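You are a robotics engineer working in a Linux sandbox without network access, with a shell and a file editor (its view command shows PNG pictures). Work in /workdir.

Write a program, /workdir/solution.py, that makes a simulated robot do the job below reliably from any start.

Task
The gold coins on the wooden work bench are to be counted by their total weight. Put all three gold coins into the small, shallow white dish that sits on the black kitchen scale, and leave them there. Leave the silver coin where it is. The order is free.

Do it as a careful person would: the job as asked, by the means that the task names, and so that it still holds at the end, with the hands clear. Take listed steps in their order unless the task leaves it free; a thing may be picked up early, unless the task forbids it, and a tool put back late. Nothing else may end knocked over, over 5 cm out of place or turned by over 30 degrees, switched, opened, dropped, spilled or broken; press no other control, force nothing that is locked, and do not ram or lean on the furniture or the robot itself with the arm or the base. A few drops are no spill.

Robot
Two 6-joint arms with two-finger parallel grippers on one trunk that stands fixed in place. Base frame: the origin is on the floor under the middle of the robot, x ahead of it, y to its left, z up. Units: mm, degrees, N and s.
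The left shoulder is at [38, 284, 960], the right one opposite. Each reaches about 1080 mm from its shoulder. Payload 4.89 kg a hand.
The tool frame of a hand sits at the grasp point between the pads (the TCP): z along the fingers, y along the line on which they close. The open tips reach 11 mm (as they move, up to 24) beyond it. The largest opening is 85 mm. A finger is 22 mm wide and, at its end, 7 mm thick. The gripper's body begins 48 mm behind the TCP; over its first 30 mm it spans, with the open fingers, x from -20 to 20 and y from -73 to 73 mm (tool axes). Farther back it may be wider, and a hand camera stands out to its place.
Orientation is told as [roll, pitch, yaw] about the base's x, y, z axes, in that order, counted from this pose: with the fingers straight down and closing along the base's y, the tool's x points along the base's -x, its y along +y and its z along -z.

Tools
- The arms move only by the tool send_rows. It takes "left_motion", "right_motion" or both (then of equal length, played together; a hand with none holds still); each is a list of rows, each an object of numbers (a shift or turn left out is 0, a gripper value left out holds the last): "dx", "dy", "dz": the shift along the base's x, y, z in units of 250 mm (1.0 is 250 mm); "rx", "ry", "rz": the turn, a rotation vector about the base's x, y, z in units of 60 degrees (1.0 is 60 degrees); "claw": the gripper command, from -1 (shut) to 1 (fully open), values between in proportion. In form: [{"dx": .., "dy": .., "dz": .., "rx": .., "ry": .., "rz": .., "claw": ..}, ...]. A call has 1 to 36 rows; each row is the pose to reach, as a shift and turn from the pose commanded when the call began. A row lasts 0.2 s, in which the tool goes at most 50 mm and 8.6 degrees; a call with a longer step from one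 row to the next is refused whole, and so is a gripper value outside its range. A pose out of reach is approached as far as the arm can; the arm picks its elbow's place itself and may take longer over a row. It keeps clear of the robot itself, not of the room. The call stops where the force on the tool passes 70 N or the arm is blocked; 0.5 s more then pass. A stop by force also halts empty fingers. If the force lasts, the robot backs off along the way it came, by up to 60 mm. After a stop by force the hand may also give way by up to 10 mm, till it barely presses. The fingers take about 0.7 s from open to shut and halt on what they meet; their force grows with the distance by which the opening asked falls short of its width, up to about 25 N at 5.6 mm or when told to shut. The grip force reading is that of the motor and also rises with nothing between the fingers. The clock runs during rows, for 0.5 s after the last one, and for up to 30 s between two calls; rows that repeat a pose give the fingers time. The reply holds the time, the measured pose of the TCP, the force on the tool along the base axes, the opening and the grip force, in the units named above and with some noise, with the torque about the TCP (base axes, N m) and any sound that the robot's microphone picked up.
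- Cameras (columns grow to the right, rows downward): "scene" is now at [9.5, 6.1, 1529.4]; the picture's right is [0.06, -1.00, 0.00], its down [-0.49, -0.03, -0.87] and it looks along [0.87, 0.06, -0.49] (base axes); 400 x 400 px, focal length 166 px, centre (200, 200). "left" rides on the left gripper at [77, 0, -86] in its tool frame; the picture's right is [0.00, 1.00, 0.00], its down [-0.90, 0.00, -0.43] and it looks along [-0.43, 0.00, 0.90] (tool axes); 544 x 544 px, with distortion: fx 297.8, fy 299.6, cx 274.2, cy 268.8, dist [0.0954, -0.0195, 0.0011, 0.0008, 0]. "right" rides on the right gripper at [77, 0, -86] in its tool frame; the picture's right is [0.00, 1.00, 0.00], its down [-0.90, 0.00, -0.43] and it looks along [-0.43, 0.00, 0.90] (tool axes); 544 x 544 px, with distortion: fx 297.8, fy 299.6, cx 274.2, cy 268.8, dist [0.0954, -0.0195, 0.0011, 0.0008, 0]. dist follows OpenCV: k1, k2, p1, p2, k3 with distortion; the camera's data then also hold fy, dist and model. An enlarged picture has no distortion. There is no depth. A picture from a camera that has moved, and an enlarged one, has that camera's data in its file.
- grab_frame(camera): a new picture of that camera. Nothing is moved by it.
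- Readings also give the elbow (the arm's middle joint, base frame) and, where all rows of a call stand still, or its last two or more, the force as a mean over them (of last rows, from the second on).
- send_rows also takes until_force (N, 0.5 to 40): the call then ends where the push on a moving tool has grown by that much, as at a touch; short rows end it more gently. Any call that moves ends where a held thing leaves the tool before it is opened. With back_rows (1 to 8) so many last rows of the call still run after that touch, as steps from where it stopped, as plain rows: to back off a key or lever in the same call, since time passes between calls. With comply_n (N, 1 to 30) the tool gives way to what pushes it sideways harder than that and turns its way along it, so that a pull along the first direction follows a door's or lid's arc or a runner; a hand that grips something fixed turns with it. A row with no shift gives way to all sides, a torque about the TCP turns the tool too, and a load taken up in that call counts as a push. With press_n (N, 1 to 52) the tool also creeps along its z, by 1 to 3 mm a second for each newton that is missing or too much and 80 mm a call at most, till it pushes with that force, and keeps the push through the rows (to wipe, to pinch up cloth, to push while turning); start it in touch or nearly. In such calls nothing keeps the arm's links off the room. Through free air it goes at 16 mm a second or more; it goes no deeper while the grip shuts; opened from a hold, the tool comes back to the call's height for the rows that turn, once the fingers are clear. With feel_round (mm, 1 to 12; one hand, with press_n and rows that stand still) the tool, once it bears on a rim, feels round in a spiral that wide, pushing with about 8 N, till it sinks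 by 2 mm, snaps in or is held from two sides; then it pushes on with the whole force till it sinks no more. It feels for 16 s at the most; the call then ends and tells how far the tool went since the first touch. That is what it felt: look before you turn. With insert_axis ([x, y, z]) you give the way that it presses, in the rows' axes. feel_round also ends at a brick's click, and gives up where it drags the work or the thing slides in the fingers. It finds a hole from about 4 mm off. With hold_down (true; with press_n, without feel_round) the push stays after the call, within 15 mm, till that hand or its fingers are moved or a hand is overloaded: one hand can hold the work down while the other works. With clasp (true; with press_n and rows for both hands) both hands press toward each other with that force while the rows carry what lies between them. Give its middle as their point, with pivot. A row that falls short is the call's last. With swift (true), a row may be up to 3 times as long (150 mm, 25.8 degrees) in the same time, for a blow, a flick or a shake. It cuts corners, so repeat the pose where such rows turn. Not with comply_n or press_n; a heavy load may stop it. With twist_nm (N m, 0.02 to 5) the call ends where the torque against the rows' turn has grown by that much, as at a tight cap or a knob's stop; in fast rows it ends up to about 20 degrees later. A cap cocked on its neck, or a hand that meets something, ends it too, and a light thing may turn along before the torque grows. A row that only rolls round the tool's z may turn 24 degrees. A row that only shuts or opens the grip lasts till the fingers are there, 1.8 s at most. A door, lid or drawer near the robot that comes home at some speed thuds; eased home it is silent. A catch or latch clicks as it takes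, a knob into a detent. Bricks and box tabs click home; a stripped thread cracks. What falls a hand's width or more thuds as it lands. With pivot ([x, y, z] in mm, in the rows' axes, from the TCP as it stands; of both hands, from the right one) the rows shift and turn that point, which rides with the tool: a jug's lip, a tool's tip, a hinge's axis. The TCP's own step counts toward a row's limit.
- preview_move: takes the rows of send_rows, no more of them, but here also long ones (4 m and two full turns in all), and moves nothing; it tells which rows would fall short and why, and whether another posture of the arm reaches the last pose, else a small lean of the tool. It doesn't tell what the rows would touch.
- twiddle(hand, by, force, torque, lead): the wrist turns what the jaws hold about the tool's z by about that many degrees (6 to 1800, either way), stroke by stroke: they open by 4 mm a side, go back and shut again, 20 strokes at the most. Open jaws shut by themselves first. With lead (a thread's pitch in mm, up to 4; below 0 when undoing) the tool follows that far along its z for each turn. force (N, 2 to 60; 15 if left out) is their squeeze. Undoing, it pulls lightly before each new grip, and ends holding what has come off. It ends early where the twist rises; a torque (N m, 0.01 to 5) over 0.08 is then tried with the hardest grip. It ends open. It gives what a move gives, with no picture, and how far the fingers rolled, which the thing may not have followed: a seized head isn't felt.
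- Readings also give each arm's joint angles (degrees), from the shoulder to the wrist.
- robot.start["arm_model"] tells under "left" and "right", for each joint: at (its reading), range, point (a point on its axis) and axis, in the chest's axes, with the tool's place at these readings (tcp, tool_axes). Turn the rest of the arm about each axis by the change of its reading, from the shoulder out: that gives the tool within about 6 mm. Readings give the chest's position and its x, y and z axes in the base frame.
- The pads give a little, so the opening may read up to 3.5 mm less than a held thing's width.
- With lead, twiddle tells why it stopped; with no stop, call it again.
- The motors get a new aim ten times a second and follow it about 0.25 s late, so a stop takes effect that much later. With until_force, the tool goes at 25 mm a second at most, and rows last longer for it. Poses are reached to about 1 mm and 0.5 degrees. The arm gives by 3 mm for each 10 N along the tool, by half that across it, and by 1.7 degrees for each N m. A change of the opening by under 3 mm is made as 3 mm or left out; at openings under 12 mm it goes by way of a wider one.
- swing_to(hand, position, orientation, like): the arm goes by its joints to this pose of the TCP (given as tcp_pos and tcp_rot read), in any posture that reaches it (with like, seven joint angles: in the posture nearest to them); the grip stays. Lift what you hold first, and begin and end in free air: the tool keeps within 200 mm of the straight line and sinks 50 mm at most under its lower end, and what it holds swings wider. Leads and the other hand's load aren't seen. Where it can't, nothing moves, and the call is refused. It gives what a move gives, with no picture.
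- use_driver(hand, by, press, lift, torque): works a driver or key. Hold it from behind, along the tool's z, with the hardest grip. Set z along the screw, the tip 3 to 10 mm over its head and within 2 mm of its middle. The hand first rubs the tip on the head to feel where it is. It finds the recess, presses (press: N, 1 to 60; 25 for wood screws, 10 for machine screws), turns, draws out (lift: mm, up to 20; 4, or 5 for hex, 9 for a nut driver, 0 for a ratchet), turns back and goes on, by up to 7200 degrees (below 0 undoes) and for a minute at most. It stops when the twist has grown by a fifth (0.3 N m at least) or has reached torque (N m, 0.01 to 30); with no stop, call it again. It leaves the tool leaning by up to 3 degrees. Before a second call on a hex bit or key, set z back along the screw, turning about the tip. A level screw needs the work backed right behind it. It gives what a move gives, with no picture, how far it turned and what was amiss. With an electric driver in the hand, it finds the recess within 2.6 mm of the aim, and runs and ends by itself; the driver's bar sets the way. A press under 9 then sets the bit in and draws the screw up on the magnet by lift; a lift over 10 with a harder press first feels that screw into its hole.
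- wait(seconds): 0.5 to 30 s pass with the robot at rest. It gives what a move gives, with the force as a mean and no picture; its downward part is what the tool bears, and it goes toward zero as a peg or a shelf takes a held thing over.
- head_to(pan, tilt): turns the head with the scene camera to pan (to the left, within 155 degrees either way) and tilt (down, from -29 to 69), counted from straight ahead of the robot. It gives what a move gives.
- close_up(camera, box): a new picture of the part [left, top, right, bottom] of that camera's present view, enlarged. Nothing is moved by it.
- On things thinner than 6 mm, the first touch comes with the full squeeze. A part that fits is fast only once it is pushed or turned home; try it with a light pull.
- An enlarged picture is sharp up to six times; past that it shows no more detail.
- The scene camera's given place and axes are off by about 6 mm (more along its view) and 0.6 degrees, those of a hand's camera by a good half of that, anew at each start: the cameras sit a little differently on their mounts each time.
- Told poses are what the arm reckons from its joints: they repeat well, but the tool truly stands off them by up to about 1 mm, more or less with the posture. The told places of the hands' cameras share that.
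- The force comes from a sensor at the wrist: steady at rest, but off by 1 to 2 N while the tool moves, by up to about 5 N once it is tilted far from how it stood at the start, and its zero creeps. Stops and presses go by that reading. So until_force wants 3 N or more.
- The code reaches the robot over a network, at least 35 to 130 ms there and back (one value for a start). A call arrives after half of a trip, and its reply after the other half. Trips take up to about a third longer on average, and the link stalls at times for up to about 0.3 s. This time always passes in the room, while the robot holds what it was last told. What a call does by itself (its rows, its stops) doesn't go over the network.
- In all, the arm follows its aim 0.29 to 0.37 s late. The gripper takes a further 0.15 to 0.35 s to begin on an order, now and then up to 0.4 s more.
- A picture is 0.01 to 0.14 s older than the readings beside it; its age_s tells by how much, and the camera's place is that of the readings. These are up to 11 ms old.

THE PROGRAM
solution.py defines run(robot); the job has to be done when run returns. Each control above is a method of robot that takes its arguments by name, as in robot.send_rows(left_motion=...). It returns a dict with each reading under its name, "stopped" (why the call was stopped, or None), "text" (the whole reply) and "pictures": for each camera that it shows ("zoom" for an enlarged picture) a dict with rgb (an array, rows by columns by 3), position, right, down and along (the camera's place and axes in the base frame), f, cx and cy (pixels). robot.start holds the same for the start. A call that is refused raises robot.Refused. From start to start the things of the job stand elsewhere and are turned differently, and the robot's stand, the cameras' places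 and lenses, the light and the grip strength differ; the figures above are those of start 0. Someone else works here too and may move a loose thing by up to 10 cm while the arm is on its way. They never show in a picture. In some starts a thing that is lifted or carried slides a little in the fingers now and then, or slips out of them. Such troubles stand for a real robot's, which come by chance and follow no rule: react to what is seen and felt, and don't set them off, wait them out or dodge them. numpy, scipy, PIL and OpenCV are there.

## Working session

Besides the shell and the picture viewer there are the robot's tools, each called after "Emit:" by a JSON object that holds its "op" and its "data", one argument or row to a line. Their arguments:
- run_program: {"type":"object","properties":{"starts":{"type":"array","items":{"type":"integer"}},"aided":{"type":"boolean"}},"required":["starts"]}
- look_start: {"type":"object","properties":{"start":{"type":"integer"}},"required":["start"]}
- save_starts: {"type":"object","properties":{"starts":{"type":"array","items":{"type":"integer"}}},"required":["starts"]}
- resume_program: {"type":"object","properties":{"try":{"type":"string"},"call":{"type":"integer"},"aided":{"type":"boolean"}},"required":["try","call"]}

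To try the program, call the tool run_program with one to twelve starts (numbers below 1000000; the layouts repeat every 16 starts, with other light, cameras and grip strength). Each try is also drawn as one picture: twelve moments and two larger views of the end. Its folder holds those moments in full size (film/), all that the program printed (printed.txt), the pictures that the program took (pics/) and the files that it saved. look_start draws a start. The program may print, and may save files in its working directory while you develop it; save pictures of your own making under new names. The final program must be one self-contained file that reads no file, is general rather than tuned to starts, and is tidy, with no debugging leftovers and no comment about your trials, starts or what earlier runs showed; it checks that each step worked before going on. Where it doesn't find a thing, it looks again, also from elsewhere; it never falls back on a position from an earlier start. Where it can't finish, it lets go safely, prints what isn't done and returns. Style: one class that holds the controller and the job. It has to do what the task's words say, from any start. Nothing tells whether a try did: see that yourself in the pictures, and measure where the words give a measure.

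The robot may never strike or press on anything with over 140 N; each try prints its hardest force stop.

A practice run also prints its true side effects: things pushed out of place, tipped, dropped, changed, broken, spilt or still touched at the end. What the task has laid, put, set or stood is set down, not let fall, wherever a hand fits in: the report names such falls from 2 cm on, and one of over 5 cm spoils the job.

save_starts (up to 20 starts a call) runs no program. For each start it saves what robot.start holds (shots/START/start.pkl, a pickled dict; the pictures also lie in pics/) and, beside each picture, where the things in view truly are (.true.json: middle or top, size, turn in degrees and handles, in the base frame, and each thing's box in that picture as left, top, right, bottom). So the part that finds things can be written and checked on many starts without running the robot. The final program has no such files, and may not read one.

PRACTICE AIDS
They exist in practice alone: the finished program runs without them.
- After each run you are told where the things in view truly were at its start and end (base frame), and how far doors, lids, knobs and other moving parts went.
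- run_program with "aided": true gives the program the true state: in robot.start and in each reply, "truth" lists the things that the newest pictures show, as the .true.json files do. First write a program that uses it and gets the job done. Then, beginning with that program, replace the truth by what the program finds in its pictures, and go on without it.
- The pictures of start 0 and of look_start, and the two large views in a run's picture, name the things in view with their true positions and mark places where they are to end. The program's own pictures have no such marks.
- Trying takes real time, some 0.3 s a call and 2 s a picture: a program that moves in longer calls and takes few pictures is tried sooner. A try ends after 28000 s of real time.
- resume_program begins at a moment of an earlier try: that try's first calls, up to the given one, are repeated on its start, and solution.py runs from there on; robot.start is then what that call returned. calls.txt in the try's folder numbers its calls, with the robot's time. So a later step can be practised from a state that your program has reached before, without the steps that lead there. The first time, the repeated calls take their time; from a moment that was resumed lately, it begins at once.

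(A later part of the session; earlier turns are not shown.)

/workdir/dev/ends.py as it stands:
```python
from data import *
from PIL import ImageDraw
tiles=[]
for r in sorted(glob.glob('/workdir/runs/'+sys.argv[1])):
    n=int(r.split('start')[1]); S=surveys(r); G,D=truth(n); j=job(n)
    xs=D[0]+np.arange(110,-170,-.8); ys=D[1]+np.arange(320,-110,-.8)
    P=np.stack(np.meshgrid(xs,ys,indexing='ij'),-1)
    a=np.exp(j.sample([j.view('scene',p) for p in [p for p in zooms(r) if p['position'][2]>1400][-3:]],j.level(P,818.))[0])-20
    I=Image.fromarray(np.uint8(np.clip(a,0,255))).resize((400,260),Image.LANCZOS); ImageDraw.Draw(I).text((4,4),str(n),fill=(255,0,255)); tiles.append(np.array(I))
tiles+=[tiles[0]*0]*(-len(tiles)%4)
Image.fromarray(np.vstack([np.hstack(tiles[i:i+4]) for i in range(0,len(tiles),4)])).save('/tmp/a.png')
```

Emit:
{"op": "run_program", "data": {
  "starts": [54316,61197,73358,88879,100008,234569,345674,456795,567890,678901,789014,890119],
  "aided": false
}}

```text
start 54316: the program ran to its end; ended at 133 s after 81 calls; force stops 0; side effects: none; picture: runs/030_start54316/film.png
truly, at the start (base frame, mm): coin middle [686.0, 58.0, 801.0], turned 70.0 degrees; cake dish top [870.0, 203.0, 822.0], turned -90.0 degrees; coin middle [798.0, 329.0, 801.0], turned 22.0 degrees; coin middle [847.0, -50.0, 801.0], turned -119.0 degrees; kitchen scale tare button middle [764.0, 148.0, 819.0], slid to -0.0 (shut 0.0, open 2.0)
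truly, at the end (base frame, mm): coin middle [869.0, 202.0, 825.0], turned 69.0 degrees; cake dish top [870.0, 203.0, 822.0], turned -90.0 degrees; coin middle [868.0, 204.0, 823.0], turned 3.0 degrees
truly, parts that move: kitchen scale tare button slides from 0 (shut) to 2 (open) mm: -0 at the start, -0 to -0 on the way, -0 at the end; tea spoon drawer slides from 0 (shut) to 328 (open) mm: 0 at the start, 0 to 0 on the way, 0 at the end; cake press lever turns from 0 (shut) to 44 (open) degrees: -0 at the start, -0 to -0 on the way, -0 at the end; pastry tool drawer slides from 0 (shut) to 328 (open) mm: 0 at the start, 0 to 0 on the way, 0 at the end; noodle press crank turns from 0 (shut) to 360 (open) degrees: 0 at the start, 0 to 0 on the way, 0 at the end; cup sealer lever turns from 0 (shut) to 44 (open) degrees: -0 at the start, -0 to -0 on the way, -0 at the end; clip drawer slides from 0 (shut) to 328 (open) mm: 0 at the start, 0 to 0 on the way, 0 at the end; sesame mill drawer slides from 0 (shut) to 74 (open) mm: 0 at the start, 0 to 0 on the way, 0 at the end
[53 s] Set a gold coin down in the dish.
[93 s] Set a gold coin down in the dish.
[128 s] Set a gold coin down in the dish.
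[133 s] Done: all three gold coins are in the dish.

start 61197: the program ran to its end; ended at 118 s after 77 calls; force stops 0; side effects: none; picture: runs/030_start61197/film.png
truly, at the start (base frame, mm): coin middle [822.0, -180.0, 801.0], turned 111.0 degrees; cake dish top [870.0, 76.0, 822.0], turned -90.0 degrees; coin middle [703.0, 203.0, 801.0], turned -149.0 degrees; coin middle [838.0, -268.0, 801.0], turned 141.0 degrees
truly, at the end (base frame, mm): coin middle [867.0, 76.0, 825.0], turned 130.0 degrees; cake dish top [870.0, 76.0, 822.0], turned -90.0 degrees; coin middle [868.0, 75.0, 823.0], turned -148.0 degrees; coin middle [868.0, 76.0, 827.0], turned 166.0 degrees
truly, parts that move: kitchen scale tare button slides from 0 (shut) to 2 (open) mm: -0 at the start, -0 to -0 on the way, -0 at the end; tea spoon drawer slides from 0 (shut) to 328 (open) mm: 0 at the start, 0 to 0 on the way, 0 at the end; cake press lever turns from 0 (shut) to 44 (open) degrees: -0 at the start, -0 to -0 on the way, -0 at the end; cup sealer power switch turns from -10 (shut) to 10 (open) degrees: -10 at the start, -10 to -10 on the way, -10 at the end; pastry tool drawer slides from 0 (shut) to 328 (open) mm: 0 at the start, 0 to 0 on the way, 0 at the end; clip drawer slides from 0 (shut) to 328 (open) mm: 0 at the start, 0 to 0 on the way, 0 at the end; cup sealer lever turns from 0 (shut) to 44 (open) degrees: -0 at the start, -0 to -0 on the way, -0 at the end; sesame mill drawer slides from 0 (shut) to 74 (open) mm: 0 at the start, 0 to 0 on the way, 0 at the end
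[46 s] Set a gold coin down in the dish.
[82 s] Set a gold coin down in the dish.
[113 s] Set a gold coin down in the dish.
[118 s] Done: all three gold coins are in the dish.

start 73358: the program ran to its end; ended at 122 s after 83 calls; force stops 0; side effects: none; picture: runs/030_start73358/film.png
truly, at the start (base frame, mm): coin middle [815.0, 0.0, 801.0], turned -154.0 degrees; cake dish top [870.0, 131.0, 822.0], turned -90.0 degrees; coin middle [811.0, 332.0, 801.0], turned -127.0 degrees; coin middle [878.0, -160.0, 801.0], turned -113.0 degrees; kitchen scale tare button middle [764.0, 76.0, 819.0], slid to -0.0 (shut 0.0, open 2.0); kitchen scale middle [850.0, 131.0, 809.0], turned -90.0 degrees; sauce dish middle [870.0, 131.0, 830.0], turned -90.0 degrees
truly, at the end (base frame, mm): cake dish top [870.0, 131.0, 822.0], turned -90.0 degrees; coin middle [870.0, 131.0, 825.0], turned -128.0 degrees; coin middle [868.0, 133.0, 827.0], turned -77.0 degrees; coin middle [790.0, 401.0, 801.0], turned -90.0 degrees
truly, parts that move: kitchen scale tare button slides from 0 (shut) to 2 (open) mm: -0 at the start, -0 to -0 on the way, -0 at the end; tea spoon drawer slides from 0 (shut) to 328 (open) mm: 0 at the start, 0 to 0 on the way, 0 at the end; cake press lever turns from 0 (shut) to 44 (open) degrees: -0 at the start, -0 to -0 on the way, -0 at the end; cup sealer power switch turns from -10 (shut) to 10 (open) degrees: -10 at the start, -10 to -10 on the way, -10 at the end; sesame mill drawer slides from 0 (shut) to 74 (open) mm: 0 at the start, 0 to 0 on the way, 0 at the end; pastry tool drawer slides from 0 (shut) to 328 (open) mm: 0 at the start, 0 to 0 on the way, 0 at the end; noodle press crank turns from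 0 (shut) to 360 (open) degrees: 0 at the start, 0 to 0 on the way, 0 at the end; cup sealer lever turns from 0 (shut) to 44 (open) degrees: -0 at the start, -0 to -0 on the way, -0 at the end
[46 s] Set a gold coin down in the dish.
[74 s] Set a gold coin down in the dish.
[117 s] Set a gold coin down in the dish.
[122 s] Done: all three gold coins are in the dish.

start 88879: the program ran to its end; ended at 163 s after 100 calls; force stops 0; side effects: none; picture: runs/030_start88879/film.png
truly, at the start (base frame, mm): coin middle [753.0, -80.0, 801.0], turned 15.0 degrees; cake dish top [870.0, 41.0, 822.0], turned -90.0 degrees; coin middle [779.0, 188.0, 801.0], turned -175.0 degrees; coin middle [869.0, -114.0, 801.0], turned -174.0 degrees; kitchen scale tare button middle [764.0, -14.0, 819.0], slid to -0.0 (shut 0.0, open 2.0); coin middle [790.0, 311.0, 801.0], turned -90.0 degrees; kitchen scale middle [850.0, 41.0, 809.0], turned -90.0 degrees; sauce dish middle [870.0, 41.0, 830.0], turned -90.0 degrees
truly, at the end (base frame, mm): coin middle [869.0, 39.0, 825.0], turned 15.0 degrees; cake dish top [870.0, 41.0, 822.0], turned -90.0 degrees; coin middle [870.0, 42.0, 827.0], turned -175.0 degrees
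truly, parts that move: kitchen scale tare button slides from 0 (shut) to 2 (open) mm: -0 at the start, -0 to -0 on the way, -0 at the end; air conditioner panel power button slides from 0 (shut) to 3 (open) mm: -0 at the start, -0 to -0 on the way, -0 at the end; tea spoon drawer slides from 0 (shut) to 328 (open) mm: 0 at the start, 0 to 0 on the way, 0 at the end; cup sealer power switch turns from -10 (shut) to 10 (open) degrees: -10 at the start, -10 to -10 on the way, -10 at the end; cake press lever turns from 0 (shut) to 44 (open) degrees: -0 at the start, -0 to -0 on the way, -0 at the end; cup sealer lever turns from 0 (shut) to 44 (open) degrees: -0 at the start, -0 to -0 on the way, -0 at the end; clip drawer slides from 0 (shut) to 328 (open) mm: 0 at the start, 0 to 0 on the way, 0 at the end; sesame mill drawer slides from 0 (shut) to 74 (open) mm: 0 at the start, 0 to 0 on the way, 0 at the end
[59 s] Set a gold coin down in the dish.
[95 s] Set a gold coin down in the dish.
[127 s] Setback: the coin slipped out of the fingers
[158 s] Set a gold coin down in the dish.
[162 s] Done: all three gold coins are in the dish.

start 100008: the program ran to its end; ended at 157 s after 85 calls; force stops 0; side effects: none; picture: runs/030_start100008/film.png
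truly, at the start (base frame, mm): coin middle [680.0, -232.0, 801.0], turned 164.0 degrees; cake dish top [870.0, 17.0, 822.0], turned -90.0 degrees; coin middle [714.0, 136.0, 801.0], turned -113.0 degrees; coin middle [847.0, -326.0, 801.0], turned 124.0 degrees; kitchen scale tare button middle [764.0, -38.0, 819.0], slid to -0.0 (shut 0.0, open 2.0); coin middle [790.0, 287.0, 801.0], turned -90.0 degrees; kitchen scale middle [850.0, 17.0, 809.0], turned -90.0 degrees
truly, at the end (base frame, mm): coin middle [868.0, 6.0, 825.0], turned -160.0 degrees; cake dish top [870.0, 17.0, 822.0], turned -90.0 degrees; coin middle [868.0, 16.0, 823.0], turned -110.0 degrees; coin middle [868.0, 20.0, 827.0], turned 137.0 degrees
truly, parts that move: kitchen scale tare button slides from 0 (shut) to 2 (open) mm: -0 at the start, -0 to -0 on the way, -0 at the end; tea spoon drawer slides from 0 (shut) to 328 (open) mm: 0 at the start, 0 to 0 on the way, 0 at the end; cup sealer power switch turns from -10 (shut) to 10 (open) degrees: -10 at the start, -10 to -10 on the way, -10 at the end; cup sealer lever turns from 0 (shut) to 44 (open) degrees: -0 at the start, -0 to -0 on the way, -0 at the end; cake press lever turns from 0 (shut) to 44 (open) degrees: -0 at the start, -0 to -0 on the way, -0 at the end; sesame mill drawer slides from 0 (shut) to 74 (open) mm: 0 at the start, 0 to 0 on the way, 0 at the end; pastry tool drawer slides from 0 (shut) to 328 (open) mm: 0 at the start, 0 to 0 on the way, 0 at the end; clip drawer slides from 0 (shut) to 328 (open) mm: 0 at the start, 0 to 0 on the way, 0 at the end
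[49 s] Set a gold coin down in the dish.
[82 s] Setback: the coin slipped out of the fingers
[116 s] Set a gold coin down in the dish.
[157 s] Done: all three gold coins are in the dish.

start 234569: the program ran to its end; ended at 145 s after 96 calls; force stops 0; side effects: none; picture: runs/030_start234569/film.png
truly, at the start (base frame, mm): coin middle [712.0, -153.0, 801.0], turned -109.0 degrees; cake dish top [798.0, 50.0, 822.0], turned -90.0 degrees; coin middle [666.0, 196.0, 801.0], turned -71.0 degrees; coin middle [734.0, -239.0, 801.0], turned -21.0 degrees; kitchen scale tare button middle [692.0, -5.0, 819.0], slid to -0.0 (shut 0.0, open 2.0); coin middle [718.0, 320.0, 801.0], turned -90.0 degrees; kitchen scale middle [778.0, 50.0, 809.0], turned -90.0 degrees; sauce dish middle [798.0, 50.0, 830.0], turned -90.0 degrees
truly, at the end (base frame, mm): coin middle [796.0, 50.0, 825.0], turned -109.0 degrees; cake dish top [798.0, 50.0, 822.0], turned -90.0 degrees; coin middle [798.0, 48.0, 823.0], turned -72.0 degrees; coin middle [796.0, 49.0, 827.0], turned -16.0 degrees; coin middle [718.0, 320.0, 801.0], turned -90.0 degrees
truly, parts that move: kitchen scale tare button slides from 0 (shut) to 2 (open) mm: -0 at the start, -0 to -0 on the way, -0 at the end; air conditioner panel power button slides from 0 (shut) to 3 (open) mm: -0 at the start, -0 to -0 on the way, -0 at the end; air conditioner panel warmer button slides from 0 (shut) to 3 (open) mm: -0 at the start, -0 to -0 on the way, -0 at the end; tea spoon drawer slides from 0 (shut) to 328 (open) mm: 0 at the start, 0 to 0 on the way, 0 at the end; cup sealer power switch turns from -10 (shut) to 10 (open) degrees: -10 at the start, -10 to -10 on the way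, -10 at the end; pastry tool drawer slides from 0 (shut) to 328 (open) mm: 0 at the start, 0 to 0 on the way, 0 at the end; cake press lever turns from 0 (shut) to 44 (open) degrees: -0 at the start, -0 to -0 on the way, -0 at the end; clip drawer slides from 0 (shut) to 328 (open) mm: 0 at the start, 0 to 0 on the way, 0 at the end
[50 s] Set a gold coin down in the dish.
[86 s] Set a gold coin down in the dish.
[110 s] Setback: the coin slipped out of the fingers
[140 s] Set a gold coin down in the dish.
[144 s] Done: all three gold coins are in the dish.

start 345674: the program ran to its end; ended at 121 s after 77 calls; force stops 0; side effects: none; picture: runs/030_start345674/film.png
truly, at the start (base frame, mm): coin middle [751.0, -210.0, 801.0], turned -78.0 degrees; cake dish top [920.0, 38.0, 822.0], turned -90.0 degrees; coin middle [850.0, 221.0, 801.0], turned -113.0 degrees; coin middle [896.0, -262.0, 801.0], turned -165.0 degrees
truly, at the end (base frame, mm): coin middle [917.0, 39.0, 827.0], turned -48.0 degrees; cake dish top [920.0, 38.0, 822.0], turned -90.0 degrees; coin middle [919.0, 36.0, 823.0], turned -121.0 degrees; coin middle [918.0, 38.0, 825.0], turned -131.0 degrees
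truly, parts that move: tea spoon drawer slides from 0 (shut) to 328 (open) mm: 0 at the start, 0 to 0 on the way, 0 at the end; cup sealer power switch turns from -10 (shut) to 10 (open) degrees: -10 at the start, -10 to -10 on the way, -10 at the end; cake press lever turns from 0 (shut) to 44 (open) degrees: -0 at the start, -0 to -0 on the way, -0 at the end; sesame mill drawer slides from 0 (shut) to 74 (open) mm: 0 at the start, 0 to 0 on the way, 0 at the end; pastry tool drawer slides from 0 (shut) to 328 (open) mm: 0 at the start, 0 to 0 on the way, 0 at the end; noodle press crank turns from 0 (shut) to 360 (open) degrees: 0 at the start, 0 to 0 on the way, 0 at the end; kitchen scale tare button slides from 0 (shut) to 2 (open) mm: -0 at the start, -0 to -0 on the way, -0 at the end; clip drawer slides from 0 (shut) to 328 (open) mm: 0 at the start, 0 to 0 on the way, 0 at the end
[48 s] Set a gold coin down in the dish.
[85 s] Set a gold coin down in the dish.
[116 s] Set a gold coin down in the dish.
[121 s] Done: all three gold coins are in the dish.

start 456795: the program ran to its end; ended at 180 s after 118 calls; force stops 0; side effects: none; picture: runs/030_start456795/film.png
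truly, at the start (base frame, mm): coin middle [896.0, 3.0, 801.0], turned -39.0 degrees; cake dish top [920.0, 153.0, 822.0], turned -90.0 degrees; coin middle [723.0, 256.0, 801.0], turned -86.0 degrees; coin middle [913.0, -191.0, 801.0], turned 71.0 degrees; coin middle [840.0, 423.0, 801.0], turned -90.0 degrees
truly, at the end (base frame, mm): coin middle [918.0, 153.0, 823.0], turned -40.0 degrees; cake dish top [920.0, 153.0, 822.0], turned -90.0 degrees; coin middle [919.0, 153.0, 825.0], turned -87.0 degrees
truly, parts that move: kitchen scale tare button slides from 0 (shut) to 2 (open) mm: -0 at the start, -0 to -0 on the way, -0 at the end; tea spoon drawer slides from 0 (shut) to 328 (open) mm: 0 at the start, 0 to 0 on the way, 0 at the end; cake press lever turns from 0 (shut) to 44 (open) degrees: -0 at the start, -0 to -0 on the way, -0 at the end; cup sealer power switch turns from -10 (shut) to 10 (open) degrees: -10 at the start, -10 to -10 on the way, -10 at the end; cup sealer lever turns from 0 (shut) to 44 (open) degrees: -0 at the start, -0 to -0 on the way, -0 at the end; sesame mill drawer slides from 0 (shut) to 74 (open) mm: 0 at the start, 0 to 0 on the way, 0 at the end; pastry tool drawer slides from 0 (shut) to 328 (open) mm: 0 at the start, 0 to 0 on the way, 0 at the end; clip drawer slides from 0 (shut) to 328 (open) mm: 0 at the start, 0 to 0 on the way, 0 at the end
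[51 s] Set a gold coin down in the dish.
[81 s] Set a gold coin down in the dish.
[112 s] Setback: the coin slipped out of the fingers
[138 s] Setback: the coin slipped out of the fingers
[176 s] Set a gold coin down in the dish.
[180 s] Done: all three gold coins are in the dish.

start 567890: the program ran to its end; ended at 122 s after 80 calls; force stops 0; side effects: none; picture: runs/030_start567890/film.png
truly, at the start (base frame, mm): coin middle [745.0, -63.0, 801.0], turned 90.0 degrees; cake dish top [870.0, 149.0, 822.0], turned -90.0 degrees; coin middle [739.0, 386.0, 801.0], turned -33.0 degrees; coin middle [869.0, -95.0, 801.0], turned 131.0 degrees; coin middle [790.0, 419.0, 801.0], turned -90.0 degrees
truly, at the end (base frame, mm): coin middle [869.0, 150.0, 825.0], turned 126.0 degrees; cake dish top [870.0, 149.0, 822.0], turned -90.0 degrees; coin middle [869.0, 147.0, 827.0], turned -35.0 degrees; coin middle [869.0, 151.0, 823.0], turned 167.0 degrees
truly, parts that move: kitchen scale tare button slides from 0 (shut) to 2 (open) mm: -0 at the start, -0 to -0 on the way, -0 at the end; tea spoon drawer slides from 0 (shut) to 328 (open) mm: 0 at the start, 0 to 0 on the way, 0 at the end; cake press lever turns from 0 (shut) to 44 (open) degrees: -0 at the start, -0 to -0 on the way, -0 at the end; pastry tool drawer slides from 0 (shut) to 328 (open) mm: 0 at the start, 0 to 0 on the way, 0 at the end; cup sealer power switch turns from -10 (shut) to 10 (open) degrees: -10 at the start, -10 to -10 on the way, -10 at the end; cup sealer lever turns from 0 (shut) to 44 (open) degrees: -0 at the start, -0 to -0 on the way, -0 at the end; sesame mill drawer slides from 0 (shut) to 74 (open) mm: 0 at the start, 0 to 0 on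 the way, 0 at the end; clip drawer slides from 0 (shut) to 328 (open) mm: 0 at the start, 0 to 0 on the way, 0 at the end
[48 s] Set a gold coin down in the dish.
[79 s] Set a gold coin down in the dish.
[118 s] Set a gold coin down in the dish.
[122 s] Done: all three gold coins are in the dish.

start 678901: the program ran to its end; ended at 131 s after 83 calls; force stops 0; side effects: none; picture: runs/030_start678901/film.png
truly, at the start (base frame, mm): coin middle [731.0, -49.0, 801.0], turned 149.0 degrees; cake dish top [920.0, 7.0, 822.0], turned -90.0 degrees; coin middle [754.0, 133.0, 801.0], turned -126.0 degrees; coin middle [860.0, -223.0, 801.0], turned -100.0 degrees; coin middle [840.0, 277.0, 801.0], turned -90.0 degrees
truly, at the end (base frame, mm): coin middle [919.0, 8.0, 823.0], turned 160.0 degrees; cake dish top [920.0, 7.0, 822.0], turned -90.0 degrees; coin middle [919.0, 6.0, 825.0], turned -146.0 degrees; coin middle [919.0, 8.0, 827.0], turned -74.0 degrees
truly, parts that move: air conditioner panel colder button slides from 0 (shut) to 3 (open) mm: -0 at the start, -0 to -0 on the way, -0 at the end; tea spoon drawer slides from 0 (shut) to 328 (open) mm: 0 at the start, 0 to 0 on the way, 0 at the end; cup sealer power switch turns from -10 (shut) to 10 (open) degrees: -10 at the start, -10 to -10 on the way, -10 at the end; cake press lever turns from 0 (shut) to 44 (open) degrees: -0 at the start, -0 to -0 on the way, -0 at the end; cup sealer lever turns from 0 (shut) to 44 (open) degrees: -0 at the start, -0 to -0 on the way, -0 at the end; kitchen scale tare button slides from 0 (shut) to 2 (open) mm: -0 at the start, -0 to -0 on the way, -0 at the end; sesame mill drawer slides from 0 (shut) to 74 (open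) mm: 0 at the start, 0 to 0 on the way, 0 at the end; pastry tool drawer slides from 0 (shut) to 328 (open) mm: 0 at the start, 0 to 0 on the way, 0 at the end
[53 s] Set a gold coin down in the dish.
[91 s] Set a gold coin down in the dish.
[126 s] Set a gold coin down in the dish.
[131 s] Done: all three gold coins are in the dish.

start 789014: the program ran to its end; ended at 169 s after 109 calls; force stops 0; side effects: none; picture: runs/030_start789014/film.png
truly, at the start (base frame, mm): coin middle [738.0, -205.0, 801.0], turned 35.0 degrees; cake dish top [870.0, -27.0, 822.0], turned -90.0 degrees; coin middle [682.0, 182.0, 801.0], turned 172.0 degrees; coin middle [875.0, -288.0, 801.0], turned -108.0 degrees; kitchen scale tare button middle [764.0, -82.0, 819.0], slid to -0.0 (shut 0.0, open 2.0); takeaway cup middle [980.0, -340.0, 848.0], turned -90.0 degrees; takeaway cup middle [980.0, -440.0, 848.0], turned -90.0 degrees
truly, at the end (base frame, mm): coin middle [869.0, -29.0, 823.0], turned 34.0 degrees; cake dish top [870.0, -27.0, 822.0], turned -90.0 degrees; coin middle [868.0, -27.0, 827.0], turned 162.0 degrees; coin middle [868.0, -25.0, 825.0], turned -97.0 degrees
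truly, parts that move: kitchen scale tare button slides from 0 (shut) to 2 (open) mm: -0 at the start, -0 to -0 on the way, -0 at the end; tea spoon drawer slides from 0 (shut) to 328 (open) mm: 0 at the start, 0 to 0 on the way, 0 at the end; cup sealer power switch turns from -10 (shut) to 10 (open) degrees: -10 at the start, -10 to -10 on the way, -10 at the end; cake press lever turns from 0 (shut) to 44 (open) degrees: -0 at the start, -0 to -0 on the way, -0 at the end; cup sealer lever turns from 0 (shut) to 44 (open) degrees: -0 at the start, -0 to -0 on the way, -0 at the end; clip drawer slides from 0 (shut) to 328 (open) mm: 0 at the start, 0 to 0 on the way, 0 at the end; sesame mill drawer slides from 0 (shut) to 74 (open) mm: 0 at the start, 0 to 0 on the way, 0 at the end; pastry tool drawer slides from 0 (shut) to 328 (open) mm: 0 at the start, 0 to 0 on the way, 0 at the end
[43 s] Setback: the coin slipped out of the fingers
[84 s] Set a gold coin down in the dish.
[122 s] Set a gold coin down in the dish.
[164 s] Set a gold coin down in the dish.
[168 s] Done: all three gold coins are in the dish.

start 890119: the program ran to its end; ended at 126 s after 80 calls; force stops 0; side effects: none; picture: runs/030_start890119/film.png
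truly, at the start (base frame, mm): coin middle [743.0, -332.0, 801.0], turned 74.0 degrees; cake dish top [920.0, -99.0, 822.0], turned -90.0 degrees; coin middle [739.0, 131.0, 801.0], turned 50.0 degrees; coin middle [868.0, -373.0, 801.0], turned -78.0 degrees; coin middle [840.0, 171.0, 801.0], turned -90.0 degrees; kitchen scale tare button middle [814.0, -154.0, 819.0], slid to -0.0 (shut 0.0, open 2.0)
truly, at the end (base frame, mm): cake dish top [920.0, -99.0, 822.0], turned -90.0 degrees; coin middle [919.0, -100.0, 825.0], turned 16.0 degrees
truly, parts that move: kitchen scale tare button slides from 0 (shut) to 2 (open) mm: -0 at the start, -0 to -0 on the way, -0 at the end; tea spoon drawer slides from 0 (shut) to 328 (open) mm: 0 at the start, 0 to 0 on the way, 0 at the end; cup sealer power switch turns from -10 (shut) to 10 (open) degrees: -10 at the start, -10 to -10 on the way, -10 at the end; cup sealer lever turns from 0 (shut) to 44 (open) degrees: -0 at the start, -0 to -0 on the way, -0 at the end; cake press lever turns from 0 (shut) to 44 (open) degrees: -0 at the start, -0 to -0 on the way, -0 at the end; clip drawer slides from 0 (shut) to 328 (open) mm: 0 at the start, 0 to 0 on the way, 0 at the end; sesame mill drawer slides from 0 (shut) to 74 (open) mm: 0 at the start, 0 to 0 on the way, 0 at the end; pastry tool drawer slides from 0 (shut) to 328 (open) mm: 0 at the start, 0 to 0 on the way, 0 at the end
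[51 s] Set a gold coin down in the dish.
[89 s] Set a gold coin down in the dish.
[122 s] Set a gold coin down in the dish.
[126 s] Done: all three gold coins are in the dish.
```

```bash
cd /workdir/dev && python ends.py '030_*' && cd .. && cmp solution.py runs/030_start890119/solution.py && echo final-is-tested && grep -c slipped runs/0{27,28,30}_*/printed.txt | grep -v ':0' && for r in runs/0{27,28,30}_*; do n=$(grep -c 'Set a gold' $r/printed.txt); [ $n -ne 3 ] && echo "$r set down $n"; done
```

```text
final-is-tested
runs/027_start231/printed.txt:1
runs/028_start1236/printed.txt:1
runs/028_start1238/printed.txt:1
runs/028_start1239/printed.txt:1
runs/030_start100008/printed.txt:1
runs/030_start234569/printed.txt:1
runs/030_start456795/printed.txt:2
runs/030_start789014/printed.txt:1
runs/030_start88879/printed.txt:1
runs/028_start1236 set down 2
runs/028_start1238 set down 2
runs/030_start100008 set down 2
```

View /tmp/a.png

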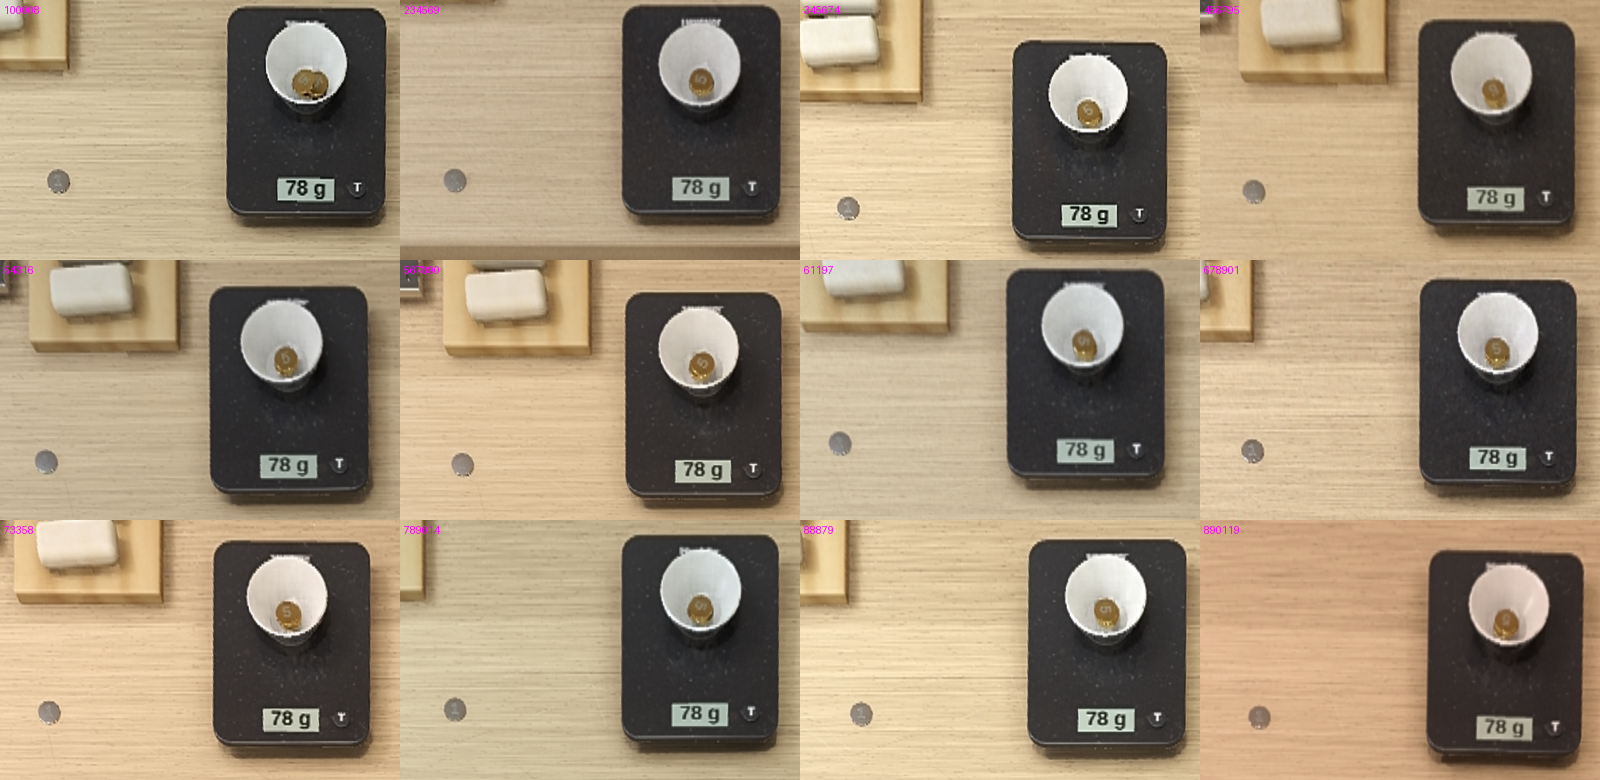

